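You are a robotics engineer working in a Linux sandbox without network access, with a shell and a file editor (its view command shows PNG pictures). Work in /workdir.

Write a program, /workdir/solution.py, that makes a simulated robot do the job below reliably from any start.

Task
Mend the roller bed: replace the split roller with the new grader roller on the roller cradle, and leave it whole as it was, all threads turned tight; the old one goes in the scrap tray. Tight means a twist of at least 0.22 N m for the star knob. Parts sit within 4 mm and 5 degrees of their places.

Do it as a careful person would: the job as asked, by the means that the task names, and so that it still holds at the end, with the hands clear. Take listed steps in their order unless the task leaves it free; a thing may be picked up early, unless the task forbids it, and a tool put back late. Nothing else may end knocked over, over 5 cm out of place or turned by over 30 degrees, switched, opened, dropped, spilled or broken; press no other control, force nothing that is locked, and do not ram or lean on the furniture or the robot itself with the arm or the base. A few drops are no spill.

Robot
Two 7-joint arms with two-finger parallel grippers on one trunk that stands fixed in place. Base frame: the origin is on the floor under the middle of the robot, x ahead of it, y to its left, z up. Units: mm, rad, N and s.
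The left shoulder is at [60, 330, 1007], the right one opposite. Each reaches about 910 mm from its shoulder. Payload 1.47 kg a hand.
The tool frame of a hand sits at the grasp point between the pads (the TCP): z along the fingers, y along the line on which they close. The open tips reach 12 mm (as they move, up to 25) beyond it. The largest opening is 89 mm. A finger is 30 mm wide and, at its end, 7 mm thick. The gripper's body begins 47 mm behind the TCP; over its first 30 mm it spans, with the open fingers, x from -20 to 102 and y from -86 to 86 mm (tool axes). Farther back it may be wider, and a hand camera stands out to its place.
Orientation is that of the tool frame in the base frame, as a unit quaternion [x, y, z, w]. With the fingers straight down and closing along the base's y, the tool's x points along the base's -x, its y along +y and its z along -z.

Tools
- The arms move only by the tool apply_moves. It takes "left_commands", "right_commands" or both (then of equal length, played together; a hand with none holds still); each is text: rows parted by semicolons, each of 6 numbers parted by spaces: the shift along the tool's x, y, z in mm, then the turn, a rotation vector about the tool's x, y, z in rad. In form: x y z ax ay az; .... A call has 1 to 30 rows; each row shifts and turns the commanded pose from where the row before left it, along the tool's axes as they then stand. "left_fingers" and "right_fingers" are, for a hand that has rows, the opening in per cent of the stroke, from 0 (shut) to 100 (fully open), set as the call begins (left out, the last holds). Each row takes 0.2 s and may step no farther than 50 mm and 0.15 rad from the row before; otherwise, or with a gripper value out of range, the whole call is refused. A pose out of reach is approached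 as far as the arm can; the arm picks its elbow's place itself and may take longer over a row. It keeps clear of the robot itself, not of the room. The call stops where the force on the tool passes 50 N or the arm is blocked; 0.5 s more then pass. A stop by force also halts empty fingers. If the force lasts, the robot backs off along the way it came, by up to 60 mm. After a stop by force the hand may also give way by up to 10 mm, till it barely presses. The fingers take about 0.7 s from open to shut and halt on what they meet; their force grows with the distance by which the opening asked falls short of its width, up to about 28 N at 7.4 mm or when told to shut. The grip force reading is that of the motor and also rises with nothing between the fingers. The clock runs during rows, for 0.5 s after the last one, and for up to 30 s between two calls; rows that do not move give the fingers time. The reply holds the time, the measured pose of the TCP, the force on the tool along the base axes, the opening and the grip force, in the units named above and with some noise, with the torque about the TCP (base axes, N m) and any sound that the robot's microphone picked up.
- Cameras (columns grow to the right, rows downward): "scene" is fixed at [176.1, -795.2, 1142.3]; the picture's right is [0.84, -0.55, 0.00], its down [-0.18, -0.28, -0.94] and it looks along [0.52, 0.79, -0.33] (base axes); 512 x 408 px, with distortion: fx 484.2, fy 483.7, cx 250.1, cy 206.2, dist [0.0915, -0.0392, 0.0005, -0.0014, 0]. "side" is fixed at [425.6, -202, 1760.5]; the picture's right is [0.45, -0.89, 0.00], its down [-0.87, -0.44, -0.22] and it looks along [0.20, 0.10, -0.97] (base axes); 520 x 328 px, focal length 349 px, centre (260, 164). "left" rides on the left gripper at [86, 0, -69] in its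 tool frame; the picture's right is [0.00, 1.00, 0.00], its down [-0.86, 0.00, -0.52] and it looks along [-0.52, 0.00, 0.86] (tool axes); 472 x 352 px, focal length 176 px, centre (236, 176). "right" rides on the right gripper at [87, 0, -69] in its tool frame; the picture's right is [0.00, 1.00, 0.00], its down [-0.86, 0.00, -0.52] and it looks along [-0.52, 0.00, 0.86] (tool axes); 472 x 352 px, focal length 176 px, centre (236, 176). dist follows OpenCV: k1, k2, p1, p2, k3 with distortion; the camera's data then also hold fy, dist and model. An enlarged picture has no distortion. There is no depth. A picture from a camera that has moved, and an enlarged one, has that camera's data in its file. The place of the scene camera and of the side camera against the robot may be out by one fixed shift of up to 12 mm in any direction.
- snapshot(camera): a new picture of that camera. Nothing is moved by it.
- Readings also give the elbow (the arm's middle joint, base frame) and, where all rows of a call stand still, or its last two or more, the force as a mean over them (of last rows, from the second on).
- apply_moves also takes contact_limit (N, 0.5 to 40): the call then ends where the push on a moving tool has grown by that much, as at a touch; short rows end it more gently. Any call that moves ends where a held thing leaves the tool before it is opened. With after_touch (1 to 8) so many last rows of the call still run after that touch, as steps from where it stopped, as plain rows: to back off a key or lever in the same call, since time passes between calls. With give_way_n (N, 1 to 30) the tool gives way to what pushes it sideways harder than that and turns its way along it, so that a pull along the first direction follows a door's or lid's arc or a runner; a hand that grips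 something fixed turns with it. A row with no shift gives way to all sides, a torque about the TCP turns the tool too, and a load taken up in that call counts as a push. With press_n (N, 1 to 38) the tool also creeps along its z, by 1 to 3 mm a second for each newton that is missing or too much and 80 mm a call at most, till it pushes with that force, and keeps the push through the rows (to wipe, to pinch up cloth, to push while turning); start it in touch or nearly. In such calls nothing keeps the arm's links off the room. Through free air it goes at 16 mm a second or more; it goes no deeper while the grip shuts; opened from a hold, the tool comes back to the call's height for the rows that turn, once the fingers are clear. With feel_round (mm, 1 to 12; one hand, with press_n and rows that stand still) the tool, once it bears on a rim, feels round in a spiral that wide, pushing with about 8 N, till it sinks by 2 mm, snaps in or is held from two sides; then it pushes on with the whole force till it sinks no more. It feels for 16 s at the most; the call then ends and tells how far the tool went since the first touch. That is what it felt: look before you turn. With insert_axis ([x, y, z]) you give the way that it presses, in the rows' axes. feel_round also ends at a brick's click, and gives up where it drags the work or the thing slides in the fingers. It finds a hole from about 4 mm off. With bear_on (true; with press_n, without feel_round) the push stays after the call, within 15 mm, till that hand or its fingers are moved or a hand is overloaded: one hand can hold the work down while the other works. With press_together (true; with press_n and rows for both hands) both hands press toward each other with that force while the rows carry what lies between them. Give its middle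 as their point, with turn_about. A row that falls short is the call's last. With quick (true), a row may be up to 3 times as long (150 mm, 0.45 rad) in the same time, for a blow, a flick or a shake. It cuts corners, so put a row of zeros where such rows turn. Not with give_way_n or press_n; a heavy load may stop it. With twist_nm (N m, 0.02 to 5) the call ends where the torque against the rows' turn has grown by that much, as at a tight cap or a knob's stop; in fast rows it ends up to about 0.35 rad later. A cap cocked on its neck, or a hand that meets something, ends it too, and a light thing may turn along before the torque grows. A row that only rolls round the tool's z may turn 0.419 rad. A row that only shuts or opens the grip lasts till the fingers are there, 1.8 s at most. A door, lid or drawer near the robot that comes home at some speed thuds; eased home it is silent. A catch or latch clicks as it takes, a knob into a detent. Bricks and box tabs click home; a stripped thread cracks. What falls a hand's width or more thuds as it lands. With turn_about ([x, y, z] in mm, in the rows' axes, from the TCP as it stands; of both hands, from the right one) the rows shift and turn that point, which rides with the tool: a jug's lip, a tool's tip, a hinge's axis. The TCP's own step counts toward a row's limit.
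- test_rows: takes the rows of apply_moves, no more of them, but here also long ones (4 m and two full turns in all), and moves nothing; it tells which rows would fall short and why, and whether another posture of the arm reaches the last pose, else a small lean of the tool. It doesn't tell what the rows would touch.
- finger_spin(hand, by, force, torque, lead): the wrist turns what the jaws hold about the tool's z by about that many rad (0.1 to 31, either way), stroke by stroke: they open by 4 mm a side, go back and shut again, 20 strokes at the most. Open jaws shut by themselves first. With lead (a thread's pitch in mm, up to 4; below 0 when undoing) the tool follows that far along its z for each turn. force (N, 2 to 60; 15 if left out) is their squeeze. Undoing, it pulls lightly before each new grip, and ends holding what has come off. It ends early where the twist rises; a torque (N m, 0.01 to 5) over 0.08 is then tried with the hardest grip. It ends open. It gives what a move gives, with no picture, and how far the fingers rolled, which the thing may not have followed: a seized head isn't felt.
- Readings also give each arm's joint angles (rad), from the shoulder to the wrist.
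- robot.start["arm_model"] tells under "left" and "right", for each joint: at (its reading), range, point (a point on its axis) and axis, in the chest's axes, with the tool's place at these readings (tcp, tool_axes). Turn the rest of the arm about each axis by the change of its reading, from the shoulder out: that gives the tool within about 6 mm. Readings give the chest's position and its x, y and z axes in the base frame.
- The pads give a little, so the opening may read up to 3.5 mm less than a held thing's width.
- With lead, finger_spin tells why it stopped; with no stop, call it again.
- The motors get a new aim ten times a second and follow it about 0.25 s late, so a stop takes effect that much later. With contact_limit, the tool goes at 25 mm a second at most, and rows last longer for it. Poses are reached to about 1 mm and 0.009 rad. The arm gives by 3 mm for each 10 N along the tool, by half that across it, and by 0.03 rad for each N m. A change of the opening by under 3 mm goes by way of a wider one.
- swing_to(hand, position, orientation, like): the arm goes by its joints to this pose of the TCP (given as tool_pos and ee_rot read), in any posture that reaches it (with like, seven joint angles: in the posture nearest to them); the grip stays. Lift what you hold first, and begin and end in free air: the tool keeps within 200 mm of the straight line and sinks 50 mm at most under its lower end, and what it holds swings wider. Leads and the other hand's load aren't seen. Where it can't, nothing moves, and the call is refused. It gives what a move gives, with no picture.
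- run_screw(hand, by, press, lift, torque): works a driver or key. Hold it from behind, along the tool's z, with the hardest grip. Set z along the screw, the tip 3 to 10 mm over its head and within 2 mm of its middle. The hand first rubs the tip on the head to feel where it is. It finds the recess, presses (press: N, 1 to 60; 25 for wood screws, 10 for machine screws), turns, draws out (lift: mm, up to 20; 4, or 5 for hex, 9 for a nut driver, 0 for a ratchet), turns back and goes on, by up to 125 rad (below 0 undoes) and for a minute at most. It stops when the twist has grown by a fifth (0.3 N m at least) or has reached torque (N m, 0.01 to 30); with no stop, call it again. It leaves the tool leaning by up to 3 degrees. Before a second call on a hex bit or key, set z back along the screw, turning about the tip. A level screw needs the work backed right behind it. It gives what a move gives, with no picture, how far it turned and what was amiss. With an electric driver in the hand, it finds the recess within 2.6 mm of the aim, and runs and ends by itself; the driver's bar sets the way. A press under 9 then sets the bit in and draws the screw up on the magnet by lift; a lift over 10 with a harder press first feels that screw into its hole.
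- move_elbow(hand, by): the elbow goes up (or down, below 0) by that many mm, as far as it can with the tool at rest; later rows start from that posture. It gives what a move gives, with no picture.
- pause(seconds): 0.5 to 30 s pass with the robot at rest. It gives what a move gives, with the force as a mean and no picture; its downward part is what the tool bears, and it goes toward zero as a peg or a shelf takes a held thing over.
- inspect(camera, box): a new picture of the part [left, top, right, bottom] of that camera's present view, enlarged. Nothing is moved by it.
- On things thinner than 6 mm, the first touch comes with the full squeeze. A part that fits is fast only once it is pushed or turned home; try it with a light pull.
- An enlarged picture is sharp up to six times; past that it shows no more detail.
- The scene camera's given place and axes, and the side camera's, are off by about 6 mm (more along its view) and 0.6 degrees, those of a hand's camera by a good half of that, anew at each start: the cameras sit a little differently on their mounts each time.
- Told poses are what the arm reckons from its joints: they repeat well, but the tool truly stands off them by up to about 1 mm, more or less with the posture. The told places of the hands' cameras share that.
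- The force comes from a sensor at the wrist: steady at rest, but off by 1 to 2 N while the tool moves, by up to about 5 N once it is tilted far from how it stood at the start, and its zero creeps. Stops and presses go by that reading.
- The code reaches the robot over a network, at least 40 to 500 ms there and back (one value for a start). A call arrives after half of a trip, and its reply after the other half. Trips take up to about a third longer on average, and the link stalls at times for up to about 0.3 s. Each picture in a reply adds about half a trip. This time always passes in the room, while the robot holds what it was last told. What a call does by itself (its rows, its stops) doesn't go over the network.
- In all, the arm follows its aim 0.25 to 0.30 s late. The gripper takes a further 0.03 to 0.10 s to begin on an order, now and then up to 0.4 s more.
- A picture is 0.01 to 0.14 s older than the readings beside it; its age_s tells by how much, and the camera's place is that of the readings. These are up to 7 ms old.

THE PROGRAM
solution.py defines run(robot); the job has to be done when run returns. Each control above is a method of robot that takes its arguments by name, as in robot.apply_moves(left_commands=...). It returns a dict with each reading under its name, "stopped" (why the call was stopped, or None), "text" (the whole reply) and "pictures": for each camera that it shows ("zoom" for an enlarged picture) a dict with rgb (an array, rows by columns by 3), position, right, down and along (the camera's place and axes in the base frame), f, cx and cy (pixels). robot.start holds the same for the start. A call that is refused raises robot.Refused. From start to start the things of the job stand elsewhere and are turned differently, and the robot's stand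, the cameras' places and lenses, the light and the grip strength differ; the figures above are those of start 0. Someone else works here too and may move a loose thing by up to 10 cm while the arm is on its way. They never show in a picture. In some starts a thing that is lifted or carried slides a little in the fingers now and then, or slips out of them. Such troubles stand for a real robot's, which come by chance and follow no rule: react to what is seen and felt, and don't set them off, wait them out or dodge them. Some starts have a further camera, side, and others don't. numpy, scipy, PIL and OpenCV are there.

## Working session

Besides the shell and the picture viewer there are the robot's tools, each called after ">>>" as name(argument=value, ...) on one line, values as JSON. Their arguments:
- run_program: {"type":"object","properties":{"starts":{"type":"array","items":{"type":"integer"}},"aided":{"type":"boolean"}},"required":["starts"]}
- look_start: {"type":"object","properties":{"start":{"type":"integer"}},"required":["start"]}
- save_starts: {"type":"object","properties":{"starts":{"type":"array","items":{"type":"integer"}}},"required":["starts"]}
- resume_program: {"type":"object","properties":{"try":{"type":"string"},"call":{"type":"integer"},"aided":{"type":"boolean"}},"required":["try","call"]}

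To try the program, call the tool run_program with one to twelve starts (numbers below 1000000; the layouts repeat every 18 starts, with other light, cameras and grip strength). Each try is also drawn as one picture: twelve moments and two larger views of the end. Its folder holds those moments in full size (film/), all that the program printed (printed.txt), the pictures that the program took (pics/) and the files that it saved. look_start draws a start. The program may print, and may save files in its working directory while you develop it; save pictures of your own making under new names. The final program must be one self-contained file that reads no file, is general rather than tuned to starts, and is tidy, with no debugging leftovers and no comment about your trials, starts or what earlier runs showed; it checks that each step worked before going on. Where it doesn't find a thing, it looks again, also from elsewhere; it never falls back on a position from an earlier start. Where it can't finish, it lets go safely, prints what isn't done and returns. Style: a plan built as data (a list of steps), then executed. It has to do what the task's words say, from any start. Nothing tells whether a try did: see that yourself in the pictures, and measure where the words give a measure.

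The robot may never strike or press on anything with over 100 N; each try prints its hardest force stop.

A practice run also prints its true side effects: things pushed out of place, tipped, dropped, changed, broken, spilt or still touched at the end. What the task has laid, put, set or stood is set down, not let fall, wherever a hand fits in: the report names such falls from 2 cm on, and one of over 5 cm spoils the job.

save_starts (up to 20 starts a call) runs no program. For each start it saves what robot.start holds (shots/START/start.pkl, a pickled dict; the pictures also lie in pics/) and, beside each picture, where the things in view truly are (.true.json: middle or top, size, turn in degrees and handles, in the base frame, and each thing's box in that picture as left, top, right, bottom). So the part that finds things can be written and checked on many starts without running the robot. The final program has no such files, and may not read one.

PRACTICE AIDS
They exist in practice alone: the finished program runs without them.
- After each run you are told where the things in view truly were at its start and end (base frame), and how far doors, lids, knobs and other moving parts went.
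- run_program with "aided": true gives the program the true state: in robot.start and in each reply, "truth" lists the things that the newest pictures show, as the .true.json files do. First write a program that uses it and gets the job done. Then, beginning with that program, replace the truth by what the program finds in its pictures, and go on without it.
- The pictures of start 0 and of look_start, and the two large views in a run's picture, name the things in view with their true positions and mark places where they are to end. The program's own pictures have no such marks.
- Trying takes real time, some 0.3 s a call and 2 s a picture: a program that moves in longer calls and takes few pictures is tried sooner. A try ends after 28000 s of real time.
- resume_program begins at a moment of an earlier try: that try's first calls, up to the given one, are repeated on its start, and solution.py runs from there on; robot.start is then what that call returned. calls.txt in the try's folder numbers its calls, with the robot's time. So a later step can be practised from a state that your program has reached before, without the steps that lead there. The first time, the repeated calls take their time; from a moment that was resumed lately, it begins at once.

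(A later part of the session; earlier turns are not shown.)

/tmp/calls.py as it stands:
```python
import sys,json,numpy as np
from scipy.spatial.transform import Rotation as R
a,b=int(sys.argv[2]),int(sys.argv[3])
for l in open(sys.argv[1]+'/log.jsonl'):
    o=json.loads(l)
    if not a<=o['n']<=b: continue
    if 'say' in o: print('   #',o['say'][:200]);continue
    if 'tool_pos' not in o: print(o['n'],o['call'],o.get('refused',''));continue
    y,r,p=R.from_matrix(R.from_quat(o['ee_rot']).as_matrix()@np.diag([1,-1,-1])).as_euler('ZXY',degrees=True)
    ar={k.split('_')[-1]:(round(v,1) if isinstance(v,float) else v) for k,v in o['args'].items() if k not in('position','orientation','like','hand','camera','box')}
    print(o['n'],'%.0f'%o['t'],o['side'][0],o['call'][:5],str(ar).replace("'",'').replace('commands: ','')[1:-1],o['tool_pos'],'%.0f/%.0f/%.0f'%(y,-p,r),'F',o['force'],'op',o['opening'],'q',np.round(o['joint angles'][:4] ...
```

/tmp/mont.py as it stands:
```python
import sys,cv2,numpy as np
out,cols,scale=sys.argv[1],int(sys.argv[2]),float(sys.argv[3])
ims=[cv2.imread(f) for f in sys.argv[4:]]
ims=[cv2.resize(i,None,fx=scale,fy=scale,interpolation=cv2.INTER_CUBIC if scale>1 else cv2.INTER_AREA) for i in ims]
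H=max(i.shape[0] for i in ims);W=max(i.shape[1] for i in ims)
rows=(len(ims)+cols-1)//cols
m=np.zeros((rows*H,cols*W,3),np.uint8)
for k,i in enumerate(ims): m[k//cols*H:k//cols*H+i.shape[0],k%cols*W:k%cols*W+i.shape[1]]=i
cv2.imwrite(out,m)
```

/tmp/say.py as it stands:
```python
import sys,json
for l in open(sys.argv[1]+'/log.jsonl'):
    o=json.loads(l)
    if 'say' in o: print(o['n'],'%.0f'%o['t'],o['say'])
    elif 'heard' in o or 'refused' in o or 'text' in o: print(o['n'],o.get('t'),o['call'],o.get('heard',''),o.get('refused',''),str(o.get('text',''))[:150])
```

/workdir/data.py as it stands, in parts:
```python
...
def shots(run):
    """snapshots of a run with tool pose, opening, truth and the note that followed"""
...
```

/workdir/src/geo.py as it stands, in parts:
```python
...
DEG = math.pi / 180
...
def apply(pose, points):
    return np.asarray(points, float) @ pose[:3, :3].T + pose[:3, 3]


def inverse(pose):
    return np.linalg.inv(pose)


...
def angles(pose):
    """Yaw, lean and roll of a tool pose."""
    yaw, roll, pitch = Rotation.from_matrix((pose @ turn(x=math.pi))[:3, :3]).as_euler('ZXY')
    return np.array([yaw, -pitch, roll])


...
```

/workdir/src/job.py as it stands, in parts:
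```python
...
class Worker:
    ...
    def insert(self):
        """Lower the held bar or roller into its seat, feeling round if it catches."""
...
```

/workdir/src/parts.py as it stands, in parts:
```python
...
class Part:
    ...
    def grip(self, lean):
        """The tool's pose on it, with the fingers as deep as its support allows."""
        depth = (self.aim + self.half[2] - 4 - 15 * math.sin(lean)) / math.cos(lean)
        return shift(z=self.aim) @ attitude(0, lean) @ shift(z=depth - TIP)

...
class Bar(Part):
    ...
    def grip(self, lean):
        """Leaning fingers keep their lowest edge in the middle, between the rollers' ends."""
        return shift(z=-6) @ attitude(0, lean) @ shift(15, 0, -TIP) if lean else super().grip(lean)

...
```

```bash
cd /workdir && ls runs/017_start4/pics | head -40 | tr '\n' ' '; echo; ls runs/017_start13/pics | tr '\n' ' '; python /tmp/calls.py runs/017_start13 191 206 | cut -c1-260; python /tmp/calls.py runs/017_start13 314 380 | cut -c1-260
```

```text
000_left.json 000_left.png 000_right.json 000_right.png 000_scene.json 000_scene.png 000_side.json 000_side.png 004_left.json 004_left.png 008_right.json 008_right.png 013_left.json 013_left.png 017_left.json 017_left.png 021_left.json 021_left.png 027_right.json 027_right.png 031_right.json 031_right.png 035_right.json 035_right.png 044_left.json 044_left.png 096_left.json 096_left.png 097_zoom.json 097_zoom.png 1000_right.json 1000_right.png 1003_right.json 1003_right.png 1007_right.json 1007_right.png 1010_right.json 1010_right.png 1013_right.json 1013_right.png 
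000_left.json 000_left.png 000_right.json 000_right.png 000_scene.json 000_scene.png 000_side.json 000_side.png 004_left.json 004_left.png 008_right.json 008_right.png 013_left.json 013_left.png 017_left.json 017_left.png 021_left.json 021_left.png 028_right.json 028_right.png 032_right.json 032_right.png 036_right.json 036_right.png 041_right.json 041_right.png 047_left.json 047_left.png 050_left.json 050_left.png 054_left.json 054_left.png 061_right.json 061_right.png 113_right.json 113_right.png 114_zoom.json 114_zoom.png 122_right.json 122_right.png 128_left.json 128_left.png 198_left.json 198_left.png 199_zoom.json 199_zoom.png 207_left.json 207_left.png 210_left.json 210_left.png 219_left.json 219_left.png 226_left.json 226_left.png 229_left.json 229_left.png 246_left.json 246_left.png 249_left.json 249_left.png 252_left.json 252_left.png 255_left.json 255_left.png 262_right.json 262_right.png 272_right.json 272_right.png 276_right.json 276_right.png 284_right.json 284_right.png 288_right.json 288_right.png 291_right.json 291_right.png 294_right.json 294_right.png 297_right.json 297_right.png 300_right.json 300_right.png 303_right.json 303_right.png 307_right.json 307_right.png 311_right.json 311_right.png 319_right.json 319_right.png 322_right.json 322_right.png 330_right.json 330_right.png 336_left.json 336_left.png 349_left.json 349_left.png 356_left.json 356_left.png 360_left.json 360_left.png 371_left.json 371_left.png 375_left.json 375_left.png 191 snapshot 
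   # register 0.79 [0.09, -0.1, -1.44] [0.31, -0.01, 0.0]
192 456 l apply 4 [748.1, 99.7, 849.3] -90/30/0 F [0.1, 0.0, -0.2] op 22.8 q [-0.2, 1.1, 0.8, 1.0]   
193 458 l apply 2 [748.0, 99.4, 850.5] -90/30/-0 F [0.1, 0.3, -0.2] op 22.8 q [-0.2, 1.1, 0.8, 0.9]   
194 459 l apply 2 [746.8, 100.2, 849.9] -90/30/0 F [0.0, 0.0, 0.1] op 22.8 q [-0.2, 1.1, 0.8, 1.0]   
195 463 l apply limit: 6, 13 [747.7, 99.9, 822.5] -90/30/-0 F [0.0, 0.3, 0.0] op 22.8 q [-0.2, 1.2, 0.7, 1.0]   
196 464 l apply fingers: 0.0, 2 [747.6, 99.9, 822.8] -90/30/-0 F [-0.5, 0.3, 0.3] op 16.0 q [-0.2, 1.2, 0.7, 1.0]   
197 467 l apply limit: 16, 10 [748.7, 99.8, 857.2] -90/30/-0 F [0.2, -0.2, -2.0] op 16.0 q [-0.2, 1.1, 0.8, 1.0]   
198 468 l apply 2 [748.3, 99.7, 863.5] -90/30/-0 F [0.3, 0.2, -2.1] op 16.0 q [-0.2, 1.1, 0.8, 1.0]   
199 473 l apply 16 [722.2, -114.5, 824.4] -0/30/0 F [0.3, -0.3, -2.6] op 16.0 q [0.7, 1.1, -0.2, 0.9]   
200 474 l apply 2 [723.8, -115.5, 807.0] 0/30/-0 F [0.2, -0.6, -0.4] op 0.0 q [0.7, 1.2, -0.2, 0.9]   
   # SETBACK the far bar slipped out of the fingers
201 475 l apply 2 [723.3, -115.2, 806.4] 0/30/-0 F [0.7, -0.1, -0.5] op 0.0 q [0.7, 1.2, -0.2, 0.9] stopped in row 1 (left hand): the held thing left the tool; the comman  
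202 477 l apply limit: 15, 2 [724.1, -115.6, 827.8] 0/30/-0 F [0.1, -0.2, 0.0] op 0.0 q [0.7, 1.1, -0.1, 0.9]   
   # SETBACK the left hand met something on its way
203 478 l apply 2 [723.8, -115.2, 830.5] 0/30/-0 F [0.3, -0.1, -0.1] op 0.0 q [0.7, 1.1, -0.1, 0.9]   
204 480 l apply fingers: 100.0, 6 [642.2, -115.9, 950.0] 0/30/-0 F [0.2, 0.1, -0.4] op 88.8 q [0.9, 0.7, -0.2, 1.3]   
205 pause 
206 snapshot 
   # find far bar 1 0.52 [710.3, -114.4, 704.47] [-0.0, -1.0, 0.0] -0.21
314 snapshot 
   # confirm far bar 0.85 [722.65, -114.83, 750.45] -0.14
315 690 l apply 4 [722.9, -115.9, 800.8] -0/30/0 F [0.5, -0.5, 0.2] op 26.8 q [0.6, 1.2, 0.1, 0.9]   
316 692 l apply 2 [723.9, -115.2, 799.6] -0/30/0 F [0.2, -0.6, 0.1] op 26.8 q [0.6, 1.2, 0.1, 0.9]   
317 695 l apply limit: 6, 13 [723.5, -114.9, 772.1] -0/30/-0 F [0.0, -0.7, -0.3] op 26.8 q [0.6, 1.2, 0.1, 0.8]   
318 697 l apply fingers: 0.0, 2 [723.5, -114.9, 772.2] -0/30/-0 F [0.3, -0.8, -0.4] op 16.0 q [0.6, 1.2, 0.1, 0.8]   
319 700 l apply limit: 16, 10 [722.9, -114.9, 806.5] -0/30/-0 F [0.2, -0.8, -2.2] op 16.0 q [0.6, 1.2, 0.1, 0.9]   
320 701 l apply 2 [723.3, -115.0, 825.5] -0/30/-0 F [0.6, -0.6, -2.3] op 16.0 q [0.6, 1.1, 0.1, 0.9]   
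321 706 l apply 16 [746.7, 99.6, 861.6] -90/30/-0 F [-0.3, 0.0, -2.3] op 16.0 q [-0.3, 1.2, 1.0, 1.0]   
322 707 l apply 2 [747.4, 98.7, 858.0] -90/30/-0 F [0.5, -0.5, -1.9] op 16.0 q [-0.3, 1.2, 1.0, 1.0]   
323 pause 
324 snapshot 
   # in hand far bar 0.77 [2.52, -0.1, 8.8] 6.54
   # register 0.79 [-0.3, -0.05, -0.89] [0.2, 0.24, 0.0]
325 710 l apply 2 [748.7, 103.0, 847.9] -90/37/0 F [0.2, 0.1, -2.1] op 16.0 q [-0.3, 1.3, 1.1, 1.0]   
326 712 l apply 2 [748.0, 103.9, 848.3] -90/36/-0 F [0.5, 0.0, -2.1] op 16.0 q [-0.3, 1.2, 1.0, 1.0]   
327 pause 
328 snapshot 
   # in hand far bar 0.71 [0.31, -0.18, -1.83] -0.92
   # register 0.79 [-0.09, -0.21, -0.99] [-0.1, 0.19, 0.0]
329 715 l apply 2 [748.7, 104.3, 850.0] -90/36/-0 F [0.0, -0.3, -2.1] op 16.0 q [-0.3, 1.2, 1.0, 1.0]   
330 718 l apply limit: 6, 17 [747.8, 102.9, 835.3] -90/36/-0 F [1.2, -3.3, -4.1] op 16.0 q [-0.3, 1.3, 1.0, 1.0] stopped in row 8 (left hand): the force on the tool changed by as much  
331 719 l apply 2 [747.8, 103.0, 835.5] -90/36/-0 F [0.7, -3.2, -3.7] op 16.0 q [-0.3, 1.3, 1.0, 1.0]   
332 722 l apply limit: 12, 11 [748.4, 103.2, 822.8] -90/36/-0 F [-0.4, -1.7, 0.2] op 16.0 q [-0.3, 1.3, 1.0, 1.0] stopped in row 11 (left hand): the force on the tool changed by as muc  
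   # insert far bar 0 0 0 left 7.87 [-0.4, -1.7, 0.2]
333 724 l apply limit: 16, 3 [748.1, 102.8, 827.0] -90/36/-0 F [0.5, -0.6, -2.3] op 16.0 q [-0.3, 1.3, 1.0, 1.0]   
334 725 l apply 2 [748.4, 102.7, 827.5] -90/36/0 F [-0.4, -3.1, -1.7] op 16.0 q [-0.3, 1.3, 1.0, 1.0]   
335 726 l apply 2 [747.4, 102.8, 827.5] -90/36/0 F [1.0, -6.5, -1.8] op 16.0 q [-0.3, 1.3, 1.0, 1.0]   
336 728 l apply 2 [747.4, 102.8, 827.5] -90/36/-0 F [0.7, -9.4, -1.8] op 16.0 q [-0.3, 1.3, 1.0, 1.0]   
337 729 l apply 2 [747.4, 102.9, 827.4] -90/36/-0 F [0.2, -11.6, -0.7] op 16.0 q [-0.3, 1.3, 1.0, 1.0]   
338 731 l apply limit: 6, 8 [748.1, 103.2, 823.0] -90/36/0 F [-0.3, -1.4, -1.0] op 16.0 q [-0.3, 1.3, 1.0, 1.0] stopped in row 6 (left hand): the force on the tool changed by as much  
339 732 l apply 2 [748.1, 103.2, 823.0] -90/36/0 F [0.4, -0.5, -0.2] op 16.0 q [-0.3, 1.3, 1.0, 1.0]   
340 734 l apply limit: 12, 6 [748.4, 103.2, 823.0] -90/36/0 F [-0.5, 0.0, 0.4] op 16.0 q [-0.3, 1.3, 1.0, 1.0] stopped in row 5 (left hand): the force on the tool changed by as much  
   # insert far bar 1.5 0 0 left 8.07 [-0.5, 0.0, 0.4]
341 736 l apply limit: 16, 3 [748.1, 103.0, 827.3] -90/36/0 F [0.7, -0.1, -2.1] op 16.0 q [-0.3, 1.3, 1.0, 1.0]   
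342 738 l apply limit: 6, 8 [748.4, 102.7, 822.9] -90/36/0 F [0.0, -0.3, -0.3] op 16.0 q [-0.3, 1.3, 1.0, 1.0] stopped in row 6 (left hand): the force on the tool changed by as much  
343 740 l apply 2 [747.7, 103.2, 822.9] -90/36/0 F [-0.4, -0.5, 0.1] op 16.0 q [-0.3, 1.3, 1.0, 1.0]   
344 741 l apply limit: 12, 6 [748.2, 103.1, 822.7] -90/36/0 F [-0.2, -0.7, 0.5] op 16.0 q [-0.3, 1.3, 1.0, 1.0] stopped in row 5 (left hand): the force on the tool changed by as much  
   # insert far bar -1.5 0 0 left 7.77 [-0.2, -0.7, 0.5]
345 743 l apply limit: 16, 3 [748.4, 103.3, 827.0] -90/36/0 F [-0.3, -0.2, -2.2] op 16.0 q [-0.3, 1.3, 1.0, 1.0]   
346 744 l apply 2 [746.8, 102.9, 827.7] -90/36/0 F [3.7, -2.1, -2.8] op 16.0 q [-0.3, 1.3, 1.0, 1.0]   
347 746 l apply 2 [746.8, 102.9, 827.7] -90/36/0 F [3.6, -3.5, -2.4] op 16.0 q [-0.3, 1.3, 1.0, 1.0]   
348 747 l apply 2 [746.7, 102.8, 827.5] -90/36/0 F [2.8, -3.3, -1.4] op 16.0 q [-0.3, 1.3, 1.0, 1.0]   
349 748 l apply limit: 6, 8 [747.0, 103.0, 827.2] -90/36/0 F [1.7, -2.6, -1.1] op 16.0 q [-0.3, 1.3, 1.0, 1.0] stopped in row 4 (left hand): the force on the tool changed by as much  
350 750 l apply 2 [746.8, 102.9, 827.2] -90/36/0 F [3.5, -4.2, -1.7] op 16.0 q [-0.3, 1.3, 1.0, 1.0]   
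351 752 l apply limit: 12, 8 [746.9, 103.0, 826.8] -90/36/0 F [0.7, -2.6, -0.5] op 16.0 q [-0.3, 1.3, 1.0, 1.0] stopped in row 7 (left hand): the force on the tool changed by as much  
   # insert far bar 0 1.5 0 left 11.87 [0.7, -2.6, -0.5]
352 754 l apply limit: 16, 3 [746.7, 103.2, 829.9] -90/36/0 F [5.1, -4.5, -4.5] op 16.0 q [-0.3, 1.2, 1.0, 1.0]   
353 755 l apply 2 [747.9, 103.0, 830.0] -90/35/-0 F [-0.5, -3.5, -2.5] op 16.0 q [-0.3, 1.3, 1.0, 1.0]   
354 756 l apply 2 [748.9, 103.2, 830.1] -90/35/-0 F [-3.0, -3.8, -1.8] op 16.0 q [-0.3, 1.3, 1.0, 1.0]   
355 758 l apply 2 [748.8, 103.2, 830.2] -90/35/-0 F [-5.4, -3.3, -0.9] op 16.0 q [-0.3, 1.3, 1.0, 1.0]   
356 759 l apply 2 [748.8, 103.2, 830.1] -90/35/0 F [-7.7, -3.5, 0.5] op 16.0 q [-0.3, 1.3, 1.0, 1.0]   
357 760 l apply limit: 6, 9 [748.7, 103.2, 828.4] -90/36/0 F [0.1, -1.1, -2.0] op 16.0 q [-0.3, 1.3, 1.0, 1.0] stopped in row 4 (left hand): the force on the tool changed by as much  
358 762 l apply 2 [748.8, 103.2, 828.7] -90/36/0 F [-0.3, -0.5, -2.5] op 16.0 q [-0.3, 1.3, 1.0, 1.0]   
359 764 l apply limit: 12, 8 [748.5, 102.7, 822.7] -90/36/0 F [-1.1, 0.1, 0.0] op 16.0 q [-0.3, 1.3, 1.0, 1.0] stopped in row 7 (left hand): the force on the tool changed by as much  
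   # insert far bar 0 -1.5 0 left 7.77 [-1.1, 0.1, 0.0]
360 766 l apply limit: 16, 3 [748.5, 103.0, 827.5] -90/36/-0 F [-0.5, -0.2, -2.2] op 16.0 q [-0.3, 1.3, 1.0, 1.0]   
361 767 l apply 2 [747.9, 103.0, 827.5] -89/36/-0 F [-0.9, -1.3, -2.9] op 16.0 q [-0.3, 1.3, 1.0, 1.0]   
362 768 l apply 2 [747.8, 103.0, 827.5] -89/36/-0 F [-1.3, -2.6, -3.0] op 16.0 q [-0.3, 1.2, 1.0, 1.0]   
363 770 l apply limit: 6, 8 [747.8, 103.1, 823.1] -89/36/-0 F [-1.0, -2.0, -2.9] op 16.0 q [-0.3, 1.3, 1.0, 1.0] stopped in row 5 (left hand): the force on the tool changed by as much  
364 772 l apply 2 [747.7, 103.1, 823.1] -89/36/0 F [-2.2, -2.4, -2.6] op 16.0 q [-0.3, 1.3, 1.0, 1.1]   
365 774 l apply limit: 12, 6 [747.8, 103.1, 823.0] -89/36/0 F [-0.9, -1.0, -1.4] op 16.0 q [-0.3, 1.3, 1.0, 1.1] stopped in row 6 (left hand): the force on the tool changed by as much  
   # insert far bar 0 0 1 left 8.07 [-0.9, -1.0, -1.4]
366 775 l apply limit: 16, 3 [747.5, 103.2, 827.3] -89/36/0 F [0.1, 0.0, -2.4] op 16.0 q [-0.3, 1.2, 1.0, 1.1]   
367 776 l apply 2 [748.0, 103.1, 827.4] -90/36/-0 F [-2.2, -0.7, -2.0] op 16.0 q [-0.3, 1.3, 1.0, 1.0]   
368 778 l apply 2 [747.9, 103.0, 827.0] -91/36/0 F [-3.2, -0.4, -2.5] op 16.0 q [-0.3, 1.3, 1.0, 1.0]   
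369 779 l apply 2 [747.8, 103.1, 827.0] -91/36/-0 F [-3.7, -2.5, -2.1] op 16.0 q [-0.3, 1.3, 1.0, 1.0]   
370 781 l apply limit: 6, 8 [748.1, 103.0, 822.9] -91/36/-0 F [-1.8, -2.3, -3.0] op 16.0 q [-0.3, 1.3, 1.0, 1.0] stopped in row 5 (left hand): the force on the tool changed by as much  
371 782 l apply 2 [748.0, 103.0, 823.0] -91/36/0 F [-3.0, -2.7, -2.4] op 16.0 q [-0.3, 1.3, 1.0, 1.0]   
372 784 l apply limit: 12, 6 [748.4, 103.0, 822.9] -91/36/-0 F [-1.3, -0.8, -1.0] op 16.0 q [-0.3, 1.3, 1.0, 1.0] stopped in row 6 (left hand): the force on the tool changed by as much  
   # insert far bar 0 0 -1 left 7.97 [-1.3, -0.8, -1.0]
373 786 l apply limit: 16, 3 [748.1, 103.0, 827.2] -91/36/-0 F [-1.0, -0.2, -2.1] op 16.0 q [-0.3, 1.3, 1.0, 1.0]   
374 788 l apply limit: 16, 8 [748.4, 102.3, 854.1] -91/36/-0 F [0.1, 0.0, -2.1] op 16.0 q [-0.3, 1.2, 1.0, 1.0]   
   # SETBACK the far bar does not go into its seat
375 791 l apply limit: 5, 24 [748.6, 102.6, 825.1] -90/37/-0 F [-0.3, -0.1, 0.4] op 16.0 q [-0.3, 1.3, 1.0, 1.0] stopped in row 8 (left hand): the force on the tool changed by as much  
376 792 l apply fingers: 27.6, 2 [748.7, 102.5, 825.2] -91/36/0 F [-0.1, 0.0, -0.2] op 24.8 q [-0.3, 1.3, 1.0, 1.0]   
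377 795 l apply 6 [748.5, 103.1, 860.5] -91/36/0 F [0.2, -0.2, -0.1] op 24.8 q [-0.3, 1.2, 1.0, 1.0]   
378 796 l apply 4 [748.8, 102.6, 940.4] -91/36/0 F [0.2, -0.4, 0.1] op 24.8 q [-0.3, 1.1, 1.0, 0.9]   
379 800 l swing  [520.7, 559.4, 1010.0] 26/0/0 F [-0.2, -0.1, 0.1] op 24.8 q [-0.7, 0.1, 0.3, 1.8]   
```

```bash
cd /workdir && python - <<'E'
from data import *
S=shots('runs/017_start4')
for s in S:
    if s['n'] in (242,245,253): print(s['n'],s['file'])
f=[s['file'] for s in S if s['n'] in (242,245)]
S=shots('runs/017_start13')
for s in S:
    if s['n'] in (314,324,328):
        print(s['n'],s['file'],np.round(s['tool'][:3,3],1),[(t['centre'],t['tilt'],t['yaw']) for t in s['truth'] if t['name']=='keeper bar']);f.append(s['file'])
import os;os.system('python /tmp/mont.py view/m1.png 3 1.4 '+' '.join(f))
E
```

```text
242 runs/017_start4/pics/282_right.png
245 runs/017_start4/pics/285_right.png
253 runs/017_start4/pics/294_right.png
314 runs/017_start13/pics/360_left.png [ 724.7 -113.9  841.5] [([605.0, 390.0, 750.0], 0, 90.0), ([723.0, -116.0, 750.0], 0, 0.0)]
324 runs/017_start13/pics/371_left.png [747.4  98.7 858. ] [([605.0, 390.0, 750.0], 0, 90.0), ([748.0, 99.0, 835.0], 0, -90.0)]
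328 runs/017_start13/pics/375_left.png [748.  103.9 848.3] [([605.0, 390.0, 750.0], 0, 90.0), ([748.0, 101.0, 825.0], 7, -90.0)]
```

View /workdir/view/m1.png

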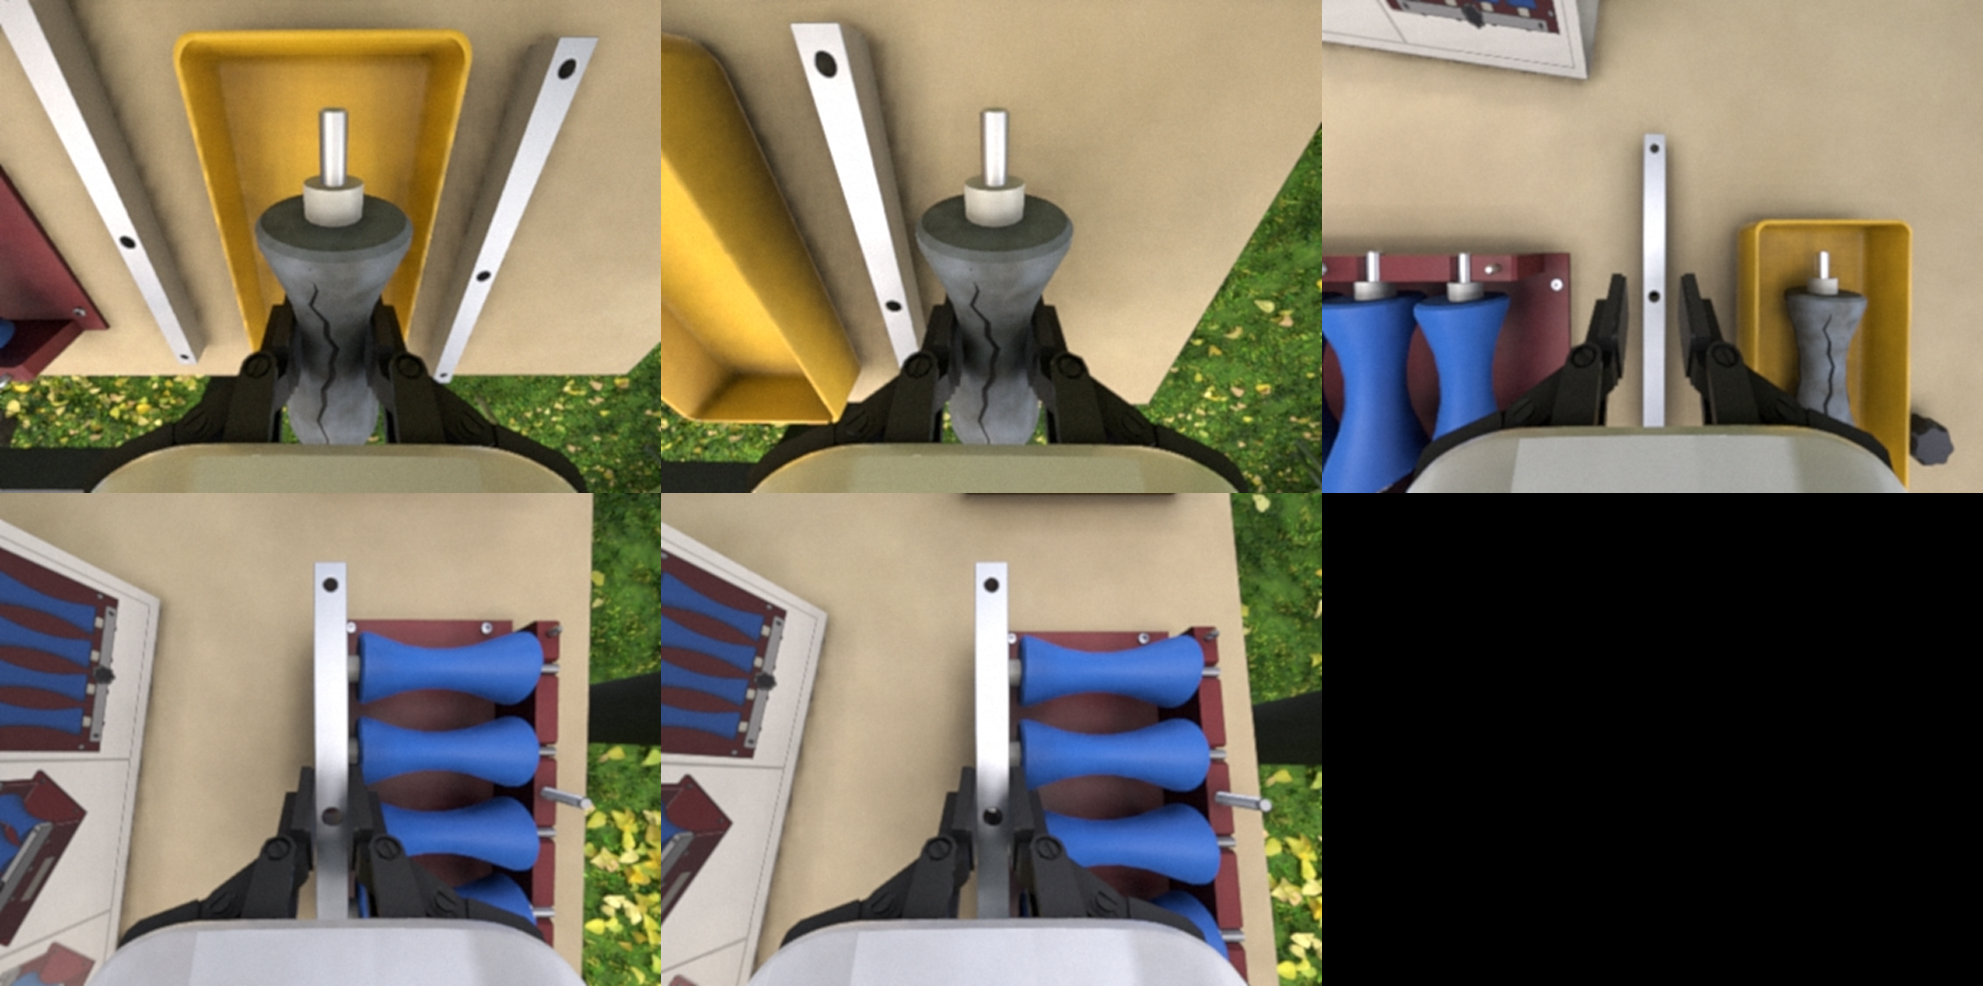

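```bash
cd /workdir && cat > /tmp/slides.py <<'E'
import sys;sys.path.insert(0,'/workdir')
exec(open('/workdir/lab.py').read())
W={'star knob':35.6,'keeper bar':16,'grader roller':29.4,'split roller':29.4}
for r in sorted(glob.glob('runs/01[3-7]*')):
    try:S=shots(r)
    except Exception as e: print(r,'skip');continue
    out=[]
    for s in S:
        if s['zoom'] or s['ff']<15: continue
        T=[t for t in s['truth'] if t['name'] in W and abs(W[t['name']]-s['opening'])<2.5 and np.linalg.norm(np.array(t['centre'])-s['tool'][:3,3])<45]
        if not T: continue
        t=T[0];cls={'star knob':Knob,'keeper bar':Bar}.get(t['name'],Roller);p=cls('x')
        y,l,ro=angles(s['tool']);l5=round(l/DEG/5)*5
        e=s['tool']@inverse(p.grip(l5*DEG));d=apply(inverse(e),t['centre'])
        if np.linalg.norm(d)>2.6 or t['tilt']>1.5+abs(ro/DEG): out.append('%d %s l%.0f d%s t%s'%(s['n'],t['name'][-4:],l/DEG,np.round(d).astype(int).tolist(),t['tilt']))
    print(r[5:],' | '.join(out[:9]))
E
python /tmp/slides.py
```

```text
013_start14 56 knob l15 d[1, 0, -2] t3 | 132 knob l30 d[-1, 0, 3] t5 | 137 knob l30 d[0, 0, 2] t5 | 173  bar l-0 d[1, -1, -8] t0 | 192  bar l40 d[1, -1, -3] t0 | 211 ller l-0 d[0, -1, -5] t1 | 214 ller l-0 d[-1, -1, -5] t1 | 237 ller l10 d[0, 0, -2] t12 | 278  bar l-0 d[1, 0, -9] t0
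013_start7 56 knob l0 d[-1, -1, -7] t0 | 128 knob l30 d[-4, -2, -1] t1 | 131 knob l30 d[-4, -2, -2] t1 | 150  bar l30 d[-2, -2, -2] t1 | 164  bar l30 d[-2, -2, -1] t0 | 180 ller l30 d[0, 0, 0] t7 | 183 ller l30 d[0, 0, 0] t7 | 202 ller l-0 d[-1, -2, -5] t10 | 225  bar l30 d[4, 0, -1] t5
014_start19 62 knob l0 d[0, 1, -7] t8 | 146 knob l25 d[1, 2, -2] t1 | 166  bar l-0 d[-1, 0, -8] t0 | 199 ller l-0 d[0, 1, -6] t1 | 202 ller l-0 d[1, 0, -6] t1 | 220 ller l0 d[0, 1, -4] t12 | 264  bar l-0 d[1, 0, -9] t0
014_start20 61 knob l-0 d[0, 0, -7] t0 | 164  bar l0 d[-1, 0, -9] t0 | 182  bar l30 d[2, 0, -2] t0 | 201 ller l0 d[0, 0, -6] t1 | 204 ller l0 d[0, 0, -6] t1 | 223 ller l-0 d[0, 0, -5] t11 | 243  bar l30 d[1, 0, -3] t0 | 269  bar l-0 d[-1, 0, -10] t1 | 387 knob l-0 d[-1, 1, -7] t0
014_start21 64 knob l-0 d[0, 0, -7] t0 | 168  bar l0 d[-1, 1, -7] t0 | 206 ller l0 d[0, 0, -6] t0 | 209 ller l-0 d[0, 1, -7] t0 | 228 ller l10 d[1, 1, -3] t12 | 273  bar l-0 d[0, 0, -8] t0 | 390 knob l0 d[-1, 0, -7] t0
014_start22 61 knob l-0 d[0, 0, -6] t0 | 156  bar l-0 d[0, 0, -10] t0 | 192 ller l0 d[0, 0, -6] t0 | 195 ller l0 d[-1, 0, -6] t0 | 214 ller l-0 d[0, 0, -6] t11 | 256  bar l0 d[0, 0, -9] t0 | 373 knob l-0 d[0, -1, -6] t0
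014_start24 64 knob l0 d[-1, 0, -12] t6 | 67 knob l-0 d[-1, 1, -12] t6 | 155 knob l25 d[0, 0, -5] t0 | 158 knob l25 d[0, 0, -5] t0 | 179  bar l0 d[0, 1, -8] t0 | 215 ller l-0 d[0, 0, -6] t0 | 218 ller l-0 d[-1, 1, -6] t0 | 236 ller l10 d[1, 0, -6] t12 | 277  bar l0 d[1, 0, -9] t0
014_start26 59 knob l0 d[1, 0, -9] t0 | 156  bar l0 d[1, 0, -9] t1 | 199 ller l10 d[1, 0, -3] t0 | 219 ller l0 d[-1, 0, -6] t11 | 264  bar l-0 d[0, 0, -9] t0 | 379 knob l-0 d[-2, 0, -7] t0
014_start27 63 knob l-0 d[-1, 0, -8] t1 | 169  bar l-0 d[0, -1, -9] t0 | 187  bar l30 d[1, 0, -3] t0 | 205 ller l0 d[0, 0, -6] t0 | 208 ller l-0 d[-1, -1, -6] t1 | 230 ller l0 d[0, 0, -5] t11 | 280  bar l0 d[0, 0, -9] t0 | 399 knob l0 d[-1, 0, -7] t0
014_start28 61 knob l0 d[-1, 0, -6] t0 | 133 knob l15 d[0, 1, -4] t1 | 151  bar l30 d[1, 0, -3] t1 | 168  bar l-0 d[1, 1, -8] t0 | 208 ller l0 d[0, 1, -6] t11 | 227  bar l0 d[0, -1, -13] t0 | 229  bar l-0 d[-1, -1, -13] t0 | 286 knob l15 d[1, 0, -7] t0 | 289 knob l15 d[1, 0, -7] t0
014_start30 60 knob l-0 d[0, 0, -7] t0 | 164  bar l-0 d[0, 0, -8] t0 | 206 ller l-0 d[0, 0, -5] t0 | 209 ller l0 d[0, 0, -5] t0 | 225 ller l-0 d[0, 0, -6] t11 | 265  bar l-0 d[0, 0, -9] t0 | 380 knob l0 d[-1, 1, -7] t1
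014_start31 61 knob l0 d[-1, -1, -8] t0 | 162  bar l-0 d[1, 0, -7] t0 | 197 ller l10 d[-1, 0, -4] t12 | 200 ller l10 d[-1, 0, -3] t11 | 216 ller l15 d[0, 0, -4] t11 | 236  bar l30 d[2, -1, -2] t0 | 259  bar l-0 d[1, 0, -8] t0 | 374 knob l-0 d[0, 0, -7] t0
014_start33 61 knob l0 d[0, 0, -7] t4 | 169  bar l0 d[-1, 0, -9] t0 | 197 ller l0 d[0, 0, -6] t0 | 200 ller l-0 d[0, 0, -5] t1 | 220 ller l10 d[1, 0, -4] t11 | 246  bar l40 d[2, -1, -2] t0 | 269  bar l0 d[0, 1, -8] t0 | 399 knob l-0 d[2, 0, -7] t1
014_start35 58 knob l15 d[-1, 0, -4] t0 | 145 knob l25 d[1, 0, -3] t0 | 164  bar l0 d[0, 0, -8] t1 | 200 ller l0 d[-1, -1, -5] t0 | 203 ller l-0 d[0, 0, -5] t1 | 222 ller l-0 d[0, 0, -6] t11 | 276  bar l-0 d[1, 0, -9] t0 | 296 knob l25 d[3, 1, 0] t0 | 393 knob l15 d[2, 0, -3] t1
015_start0 159 knob l35 d[0, 0, -4] t1 | 166 knob l36 d[0, 0, -5] t2
015_start19 77 knob l-0 d[-3, 1, -3] t5 | 84 knob l4 d[-2, 1, -2] t4 | 170 knob l35 d[-2, 0, -4] t1 | 176 knob l35 d[-1, -1, -3] t1 | 254 ller l0 d[0, 1, 1] t12 | 258 ller l0 d[0, 1, 0] t12 | 280 ller l-0 d[2, 1, 0] t11 | 304  bar l35 d[0, 0, -4] t1 | 331  bar l-0 d[-1, 1, -3] t0
016_start0 
016_start1 101 knob l-30 d[-8, 0, -15] t2
016_start12 119  bar l31 d[14, -2, 0] t1 | 159  bar l-18 d[25, -1, -8] t1
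017_start13 275 ller l-0 d[0, 0, -1] t11 | 278 ller l0 d[0, 0, -1] t12 | 303 ller l10 d[1, 0, 1] t11 | 328  bar l36 d[1, 0, -2] t7
017_start3 98 knob l75 d[1, -1, 6] t90 | 132 knob l-22 d[-15, 1, -11] t1 | 288 ller l2 d[0, 0, 0] t2 | 332 ller l-0 d[2, 0, -1] t11 | 336 ller l-0 d[1, 0, -2] t11 | 380 ller l-0 d[0, 0, -1] t11 | 384 ller l0 d[0, 0, -1] t11 | 387 ller l2 d[1, 0, -1] t11 | 430 ller l0 d[0, -1, -8] t12
017_start4 287 ller l-0 d[0, 0, 0] t11 | 290 ller l-0 d[0, 0, 0] t11 | 335 ller l0 d[1, 0, -1] t12 | 338 ller l-0 d[1, 0, -1] t11 | 381 ller l-0 d[0, 0, 0] t12 | 384 ller l-0 d[0, 0, 1] t11 | 431 ller l0 d[0, 0, 0] t11 | 434 ller l0 d[1, 0, 1] t11 | 482 ller l0 d[1, 0, 0] t12
017_start6 185 knob l29 d[-1, 0, -1] t4 | 295 ller l0 d[0, 1, -2] t11 | 298 ller l-0 d[0, 1, -1] t12 | 320 ller l10 d[-1, 0, 0] t11
017_start8 72 knob l0 d[0, 0, 0] t4 | 266 ller l0 d[1, 0, 0] t11 | 270 ller l0 d[1, -1, 0] t11 | 313 ller l0 d[1, 0, 1] t11 | 317 ller l0 d[1, 0, 1] t11 | 363 ller l-0 d[1, 0, -1] t11 | 367 ller l0 d[1, 0, -2] t11 | 410 ller l-0 d[0, -1, 1] t11 | 415 ller l-0 d[1, 0, 1] t12
017_start9 193  bar l4 d[14, 0, 1] t4 | 283 ller l0 d[0, 0, -1] t11 | 286 ller l0 d[0, 0, -1] t11 | 329 ller l0 d[0, 1, -1] t12 | 332 ller l-0 d[0, 0, -1] t12 | 374 ller l-0 d[0, 0, -1] t12 | 377 ller l-0 d[1, 0, 0] t12 | 420 ller l-0 d[0, -1, -1] t12 | 423 ller l0 d[0, 0, 0] t12
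```

```bash
cd /workdir && python /tmp/say.py runs/017_start9 | cut -c1-150 | head -42; python - <<'E'
import json
for r,name in (('017_start9','scrap tray'),):
    last=None
    for l in open(f'/workdir/runs/{r}/log.jsonl'):
        o=json.loads(l)
        for t in o.get('truth',[]):
            if t['name']==name and (last is None or abs(t['centre'][1]-last)>2): print(r,o['n'],t['centre']);last=t['centre'][1]
E
python /tmp/say.py runs/017_start6 | cut -c1-150 | tail -52
```

```text
0 0 STEP find the bed, the new roller and the scrap tray
28 50 bed [670.05, 49.77, 739.71] -0.07 -30.0 245.04
28 50 find new roller 2 0.82 [653.84, 313.9, 785.02] [-0.03, 0.0, 1.0] 164.89
28 50 find scrap tray 2 0.69 [672.27, -293.26, 759.71] [0.0, 0.0, 1.0] 0.06
28 50 STEP unscrew the near star knob
33 70 register 0.84 [0.01, 0.3, -1.08] [0.0, 0.0, 0.0]
61 145 pull 0.0 [1.0, 1.1, -15.7]
66 158 pull 6.8 [-0.1, 0.2, 0.2]
72 169 in hand near knob 0.48 [0.33, 0.08, -0.97] 0.71
80 179 confirm near knob 0.51 [709.62, 457.31, 752.03] 125.11
80 179 STEP unscrew the far star knob
84 187 register 0.77 [0.2, -0.71, -0.78] [0.01, 0.3, 0.0]
149 311 pull 0.0 [4.8, -2.3, -5.2]
155 321 pull 0.0 [7.6, -1.2, -7.1]
161 331 pull 7.1 [0.3, -0.4, 0.4]
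167 339 in hand far knob 0.45 [-0.04, 0.0, -0.51] -0.05
173 348 confirm far knob 0.56 [801.25, 205.04, 752.04] 62.59
173 348 STEP lift off the near keeper bar
179 359 register 0.83 [-0.09, -0.37, -0.74] [0.0, 0.0, 0.0]
189 379 in hand near bar 0.81 [3.08, 0.11, 4.31] 4.22
193 382 in hand near bar 0.83 [-1.61, 0.03, -2.02] -1.77
200 393 confirm near bar 0.88 [654.36, -394.14, 749.71] -0.12
200 393 STEP lift off the far keeper bar
205 402 register 0.8 [-0.34, 0.45, -0.6] [0.21, -0.42, 0.0]
214 418 in hand far bar 0.7 [0.54, -0.02, -2.16] 0.21
221 429 confirm far bar 0.9 [683.19, -166.87, 749.49] 0.07
221 429 STEP put the split roller in the scrap tray
227 440 register 0.79 [0.57, 0.51, -0.67] [-0.09, -0.37, 0.0]
236 457 find scrap tray 1 0.19 [725.08, -310.0, 759.71] [0.0, 0.0, 1.0] 90.06
239 463 in hand split roller 0.46 [-0.08, -0.04, -0.58] -0.01
248 476 find scrap tray 1 0.8 [669.97, -290.48, 759.71] [0.0, 0.0, 1.0] 0.1
257 487 find scrap tray 3 0.7 [669.98, -290.03, 759.71] [0.0, 0.0, 1.0] -0.05
257 487 SETBACK the scrap tray is not where it was
261 491 find split roller 1 0.79 [670.1, -458.98, 767.35] [0.05, -0.0, 1.0] -0.22
270 505 find split roller 3 0.76 [670.81, -459.86, 764.13] [0.0, -0.0, 1.0] -0.08
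276 516 confirm split roller 0.73 [670.94, -459.62, 764.48] 0.01
283 529 find scrap tray 1 0.19 [725.04, -305.0, 759.71] [0.0, 0.0, 1.0] 89.98
286 534 in hand split roller 0.49 [-1.2, -0.07, -1.44] 0.07
294 547 find scrap tray 1 0.76 [670.1, -290.37, 759.71] [0.0, 0.0, 1.0] -179.96
303 558 find scrap tray 3 0.69 [669.42, -289.98, 759.71] [0.0, 0.0, 1.0] -0.08
303 558 SETBACK the scrap tray is not where it was
307 562 find split roller 1 0.78 [671.8, -454.38, 763.69] [0.0, 0.0, 1.0] 0.76
332 714 confirm far bar 0.88 [683.2, -165.95, 750.33] -0.28
341 733 in hand far bar 0.69 [1.07, -0.24, -2.02] -0.12
341 733 register 0.81 [0.34, -0.07, -0.65] [-0.04, -0.38, 0.0]
343 739 insert far bar 0 0 0 left -0.94 [0.2, 1.0, 0.0]
348 746 confirm far bar 0.69 [748.35, 49.85, 800.2] 90.2
348 746 STEP put the near keeper bar back
354 758 confirm near bar 0.84 [606.64, 338.12, 749.99] 89.86
362 777 in hand near bar 0.76 [0.69, 0.09, 1.5] 0.43
362 777 register 0.84 [0.02, 0.23, -0.33] [0.3, -0.45, 0.0]
366 786 insert near bar 0 0 0 left 0.65 [0.9, 0.7, -1.8]
371 793 confirm near bar 0.7 [592.31, 49.81, 800.2] 90.25
371 793 STEP screw the far star knob on tight
374 799 confirm far knob 0.73 [670.87, 421.99, 752.58] -36.72
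385 822 in hand far knob 0.57 [0.4, 0.08, -0.33] -0.42
385 822 register 0.86 [-0.28, -0.22, -0.65] [0.32, -0.22, 0.0]
387 828 on stud -0.77 [0.9, 0.8, 0.4]
389 834 pull 0.0 [1.4, -2.4, -5.6]
394 844 stroke 6.6 False [5.9, -0.2, 0.1] [-0.06, 0.63, 0.0]
398 853 stroke 6.15 False [-3.9, 2.0, 0.8] [-0.15, 0.11, -0.01]
402 862 stroke 5.69 False [-1.5, 2.2, 3.0] [-0.08, 0.37, -0.02]
406 871 stroke 5.24 False [1.0, -2.3, 0.2] [-0.1, 0.06, -0.06]
410 881 stroke 4.79 False [-2.8, 2.7, 1.7] [0.01, 0.08, -0.05]
414 890 stroke 4.34 False [1.9, 0.2, 0.1] [-0.13, 0.09, 0.02]
418 899 stroke 3.89 False [2.6, -1.0, -0.1] [-0.07, 0.07, -0.03]
422 907 stroke 3.44 False [2.1, -1.4, -0.1] [-0.16, 0.1, -0.02]
426 916 stroke 2.99 False [5.9, -0.6, 0.2] [-0.18, 0.25, -0.04]
430 925 stroke 2.53 False [1.5, 1.3, 0.1] [-0.12, 0.1, -0.03]
434 933 stroke 2.08 False [2.7, -0.8, 0.0] [-0.14, 0.12, 0.03]
437 940 stroke 1.63 False [7.6, -2.8, 0.1] [-0.05, 0.23, 0.03]
441 950 stroke 1.18 False [3.3, -1.1, 0.1] [-0.08, 0.2, -0.02]
445 960 stroke 0.73 False [2.1, -1.3, 0.2] [-0.08, 0.14, -0.07]
449 970 stroke 0.28 False [7.3, -1.8, 0.0] [-0.06, 0.4, 0.0]
453 979 stroke -0.17 True [1.1, 0.2, 1.1] [0.22, 0.09, -0.4]
465 1008 tight True [-0.14, 0.14, -0.26]
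467 1011 STEP screw the near star knob on tight
472 1020 confirm near knob 0.49 [605.36, -381.91, 752.71] 157.3
472 1020 SETBACK the near knob is not where it was
475 1026 find near knob 1 0.57 [605.55, -381.62, 750.32] [0.0, 0.0, 1.0] 4.97
487 1042 find near knob 3 0.42 [605.43, -381.32, 751.51] [-0.02, -0.04, 1.0] 5.12
493 1056 confirm near knob 0.48 [605.63, -382.1, 752.71] 5.45
503 1078 in hand near knob 0.59 [-0.06, -0.08, -1.06] 0.43
503 1078 register 0.84 [0.03, 0.07, -0.46] [-0.29, 0.26, 0.0]
505 1084 on stud -0.72 [0.4, -0.5, 0.2]
508 1095 pull 0.0 [3.5, 1.5, -5.5]
513 1108 stroke 5.56 False [-0.7, 0.9, -0.1] [0.05, 0.12, -0.02]
516 1118 stroke 4.58 False [0.7, 2.2, 1.8] [0.3, -0.02, 0.04]
520 1130 stroke 3.61 False [-0.3, -0.5, 2.4] [0.11, 0.1, -0.01]
524 1142 stroke 2.64 False [0.2, -0.6, -0.2] [0.12, 0.07, 0.01]
527 1152 stroke 1.67 False [0.8, -0.3, 2.6] [0.13, 0.11, 0.02]
532 1167 stroke 0.69 False [0.4, 1.4, -0.1] [0.23, 0.0, -0.03]
535 1178 stroke -0.28 True [-0.9, 0.7, 0.7] [-0.13, 0.0, 0.02]
547 1208 tight True [0.4, -0.02, -0.34]Traceback (most recent call last):
  File "<stdin>", line 7, in <module>
KeyError: 'centre'
```

```bash
cd /workdir && python - <<'E'
import json
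for r,name in (('017_start9','scrap tray'),):
    last=None
    for l in open(f'/workdir/runs/{r}/log.jsonl'):
        o=json.loads(l)
        for t in o.get('truth',[]):
            if t['name']==name:
                c=t.get('centre') or t.get('top') or t.get('middle')
                if c is None: print(t);raise SystemExit
                if (last is None or abs(c[1]-last)>2): print(r,o['n'],c);last=c[1]
E
```

```text
017_start9 3 [670.0, -290.0, 744.0]
017_start9 931 [669.0, -214.0, 744.0]
```

```bash
cd /workdir && python /tmp/calls.py runs/017_start9 905 935 | cut -c1-230; python /tmp/say.py runs/017_start3 | cut -c1-170 | head -32
```

```text
905 snapshot 
   # find scrap tray 3 0.72 [669.68, -290.28, 759.71] [0.0, 0.0, 1.0] -0.0
   # SETBACK the scrap tray is not where it was
906 1482 r apply 2 [619.9, -440.6, 919.7] 0/30/0 F [-0.5, 1.0, -0.4] op 88.4 q [0.2, 0.2, -0.4, 2.2]   
907 1483 r apply fingers: 100.0, 3 [590.1, -453.5, 949.5] -0/30/-0 F [0.2, 1.2, -0.3] op 88.4 q [0.2, 0.0, -0.5, 2.3]   
908 pause 
909 snapshot 
   # find split roller 1 0.74 [670.31, -453.67, 767.32] [0.05, -0.0, 1.0] -0.47
910 1490 r apply fingers: 100.0, 7 [619.0, -303.6, 899.1] 0/30/0 F [0.1, 0.3, -0.4] op 88.4 q [0.5, 0.2, -0.4, 2.3]   
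911 pause 
912 snapshot 
913 1493 r apply fingers: 100.0, 8 [499.9, -453.6, 900.0] 0/30/0 F [0.2, 1.0, -0.3] op 88.4 q [0.3, -0.2, -0.6, 2.6]   
914 pause 
915 snapshot 
916 1497 r apply fingers: 100.0, 8 [619.1, -604.6, 900.5] -0/30/-0 F [0.0, 1.1, -0.2] op 88.4 q [0.2, 0.5, -0.8, 1.9]   
917 pause 
918 snapshot 
   # find split roller 3 0.78 [671.3, -453.85, 763.83] [-0.0, 0.0, 1.0] 0.09
919 1504 r apply 3 [618.6, -604.8, 940.0] -0/30/-0 F [-0.2, 1.1, -0.2] op 88.4 q [0.3, 0.4, -0.9, 1.9]   
920 1506 r swing  [671.2, -453.9, 940.0] -0/-0/-0 F [0.3, 1.2, 0.0] op 88.4 q [-0.2, 0.6, -0.0, 1.4]   
921 1507 r apply fingers: 51.8, 5 [670.7, -453.7, 849.7] 0/-0/0 F [0.2, 1.2, 0.3] op 46.0 q [-0.2, 0.6, -0.0, 1.5]   
922 1508 r apply 2 [671.8, -453.8, 837.6] -0/0/0 F [0.0, 1.2, 0.2] op 46.0 q [-0.2, 0.7, -0.0, 1.5]   
923 pause 
924 snapshot 
   # confirm split roller 0.76 [670.82, -453.79, 764.5] -0.15
925 1511 r apply 4 [669.7, -454.0, 795.4] -0/0/0 F [0.5, 0.8, 0.3] op 46.0 q [-0.2, 0.7, -0.0, 1.5]   
926 1514 r apply limit: 6, 13 [670.5, -454.1, 767.3] -0/0/0 F [0.0, 1.3, 0.2] op 46.0 q [-0.2, 0.8, -0.0, 1.5]   
927 1516 r apply fingers: 0.0, 2 [670.5, -454.1, 767.5] -0/0/0 F [-0.5, 1.3, 0.4] op 29.2 q [-0.2, 0.8, -0.0, 1.5]   
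928 1518 r apply limit: 16, 8 [670.7, -454.3, 792.4] -0/0/0 F [0.4, 1.0, -1.7] op 29.2 q [-0.2, 0.7, -0.0, 1.5]   
929 1521 r apply 13 [669.3, -290.0, 820.1] 0/-0/0 F [0.2, -0.1, -1.5] op 29.2 q [0.0, 0.6, 0.0, 1.6]   
930 pause 
931 snapshot 
   # find scrap tray 1 0.31 [668.93, -200.21, 759.71] [0.0, 0.0, 1.0] 0.3
932 1526 r apply 13 [668.6, -454.6, 793.5] -0/0/-0 F [-0.1, 1.1, -1.7] op 29.6 q [-0.2, 0.7, -0.0, 1.5]   
933 pause 
934 snapshot 
   # in hand split roller 0.65 [-0.72, -0.02, -23.02] 0.6
935 1529 r apply 3 [669.4, -453.9, 815.3] -0/1/-0 F [0.0, 0.9, -1.8] op 29.6 q [-0.2, 0.7, -0.0, 1.6]   
0 0 STEP find the bed, the new roller and the scrap tray
29 55 bed [669.26, 48.57, 740.49] -0.13 -30.0 176.35
29 55 find new roller 2 0.82 [763.78, 295.09, 785.41] [-0.0, -0.0, 1.0] 161.02
29 55 find scrap tray 2 0.58 [668.79, -291.39, 760.49] [0.0, 0.0, 1.0] -1.21
29 55 STEP unscrew the near star knob
35 72 register 0.83 [-0.47, -1.47, -0.67] [0.0, 0.0, 0.0]
64 149 pull 0.1 [7.0, 2.4, -12.1]
70 162 pull 6.4 [0.2, -0.3, -0.2]
72 170 SETBACK the near knob slipped out of the fingers
76 175 find near knob 1 0.54 [596.11, -203.59, 760.73] [0.29, -0.49, 0.82] -41.05
88 188 find near knob 3 0.46 [598.0, -205.13, 763.43] [0.01, 0.03, -1.0] -150.62
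88 188 rescue right [89.39, -15.0, -0.52] grip [-0.0, 163.08, 0.0] [-5.97, 0.0, -13.61] False
99 211 in hand near knob 0.22 [-0.79, -0.26, 0.81] 0.12
107 224 find near knob 1 0.55 [614.0, -444.19, 750.59] [0.46, 0.78, 0.42] 110.31
119 236 find near knob 3 0.66 [613.97, -443.38, 759.15] [-1.0, 0.01, 0.02] 101.26
119 236 rescue right [-0.68, 67.0, 4.18] grip [0.0, -22.12, 0.0] [16.4, 0.0, 17.14] False
129 263.8 apply_moves   ['right hand out of reach, approached as far as the arm can: row 23 (row 23: joint 7 at its end (1 is at the shoulder); short by 0.0 mm and 0.105 
130 264.7 apply_moves   ['right hand out of reach, approached as far as the arm can: row 1 (row 1: joint 7 at its end (1 is at the shoulder); short by 0.0 mm and 0.122 ra
133 266 in hand near knob 0.53 [0.75, 0.18, -1.57] -1.11
141 281 confirm near knob 0.59 [603.26, -383.36, 752.94] -35.13
141 281 STEP unscrew the far star knob
146 292 register 0.84 [0.1, 0.1, -0.62] [0.0, 0.0, 0.0]
204 412 pull 0.0 [6.4, -1.0, -8.3]
210 423 pull 0.0 [8.3, -0.2, -9.0]
216 434 pull 6.6 [-0.3, 0.4, -0.5]
222 445 in hand far knob 0.35 [-0.31, -0.06, -1.76] 1.38
228 455 confirm far knob 0.72 [671.08, 444.04, 752.85] -15.52
228 455 STEP lift off the near keeper bar
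231 460 register 0.84 [-0.12, -0.16, -0.38] [0.1, 0.1, 0.0]
239 477 in hand near bar 0.82 [-1.11, 0.08, -1.46] 0.13
247 490 confirm near bar 0.85 [605.66, 337.6, 750.5] 90.08
247 490 STEP lift off the far keeper bar
```

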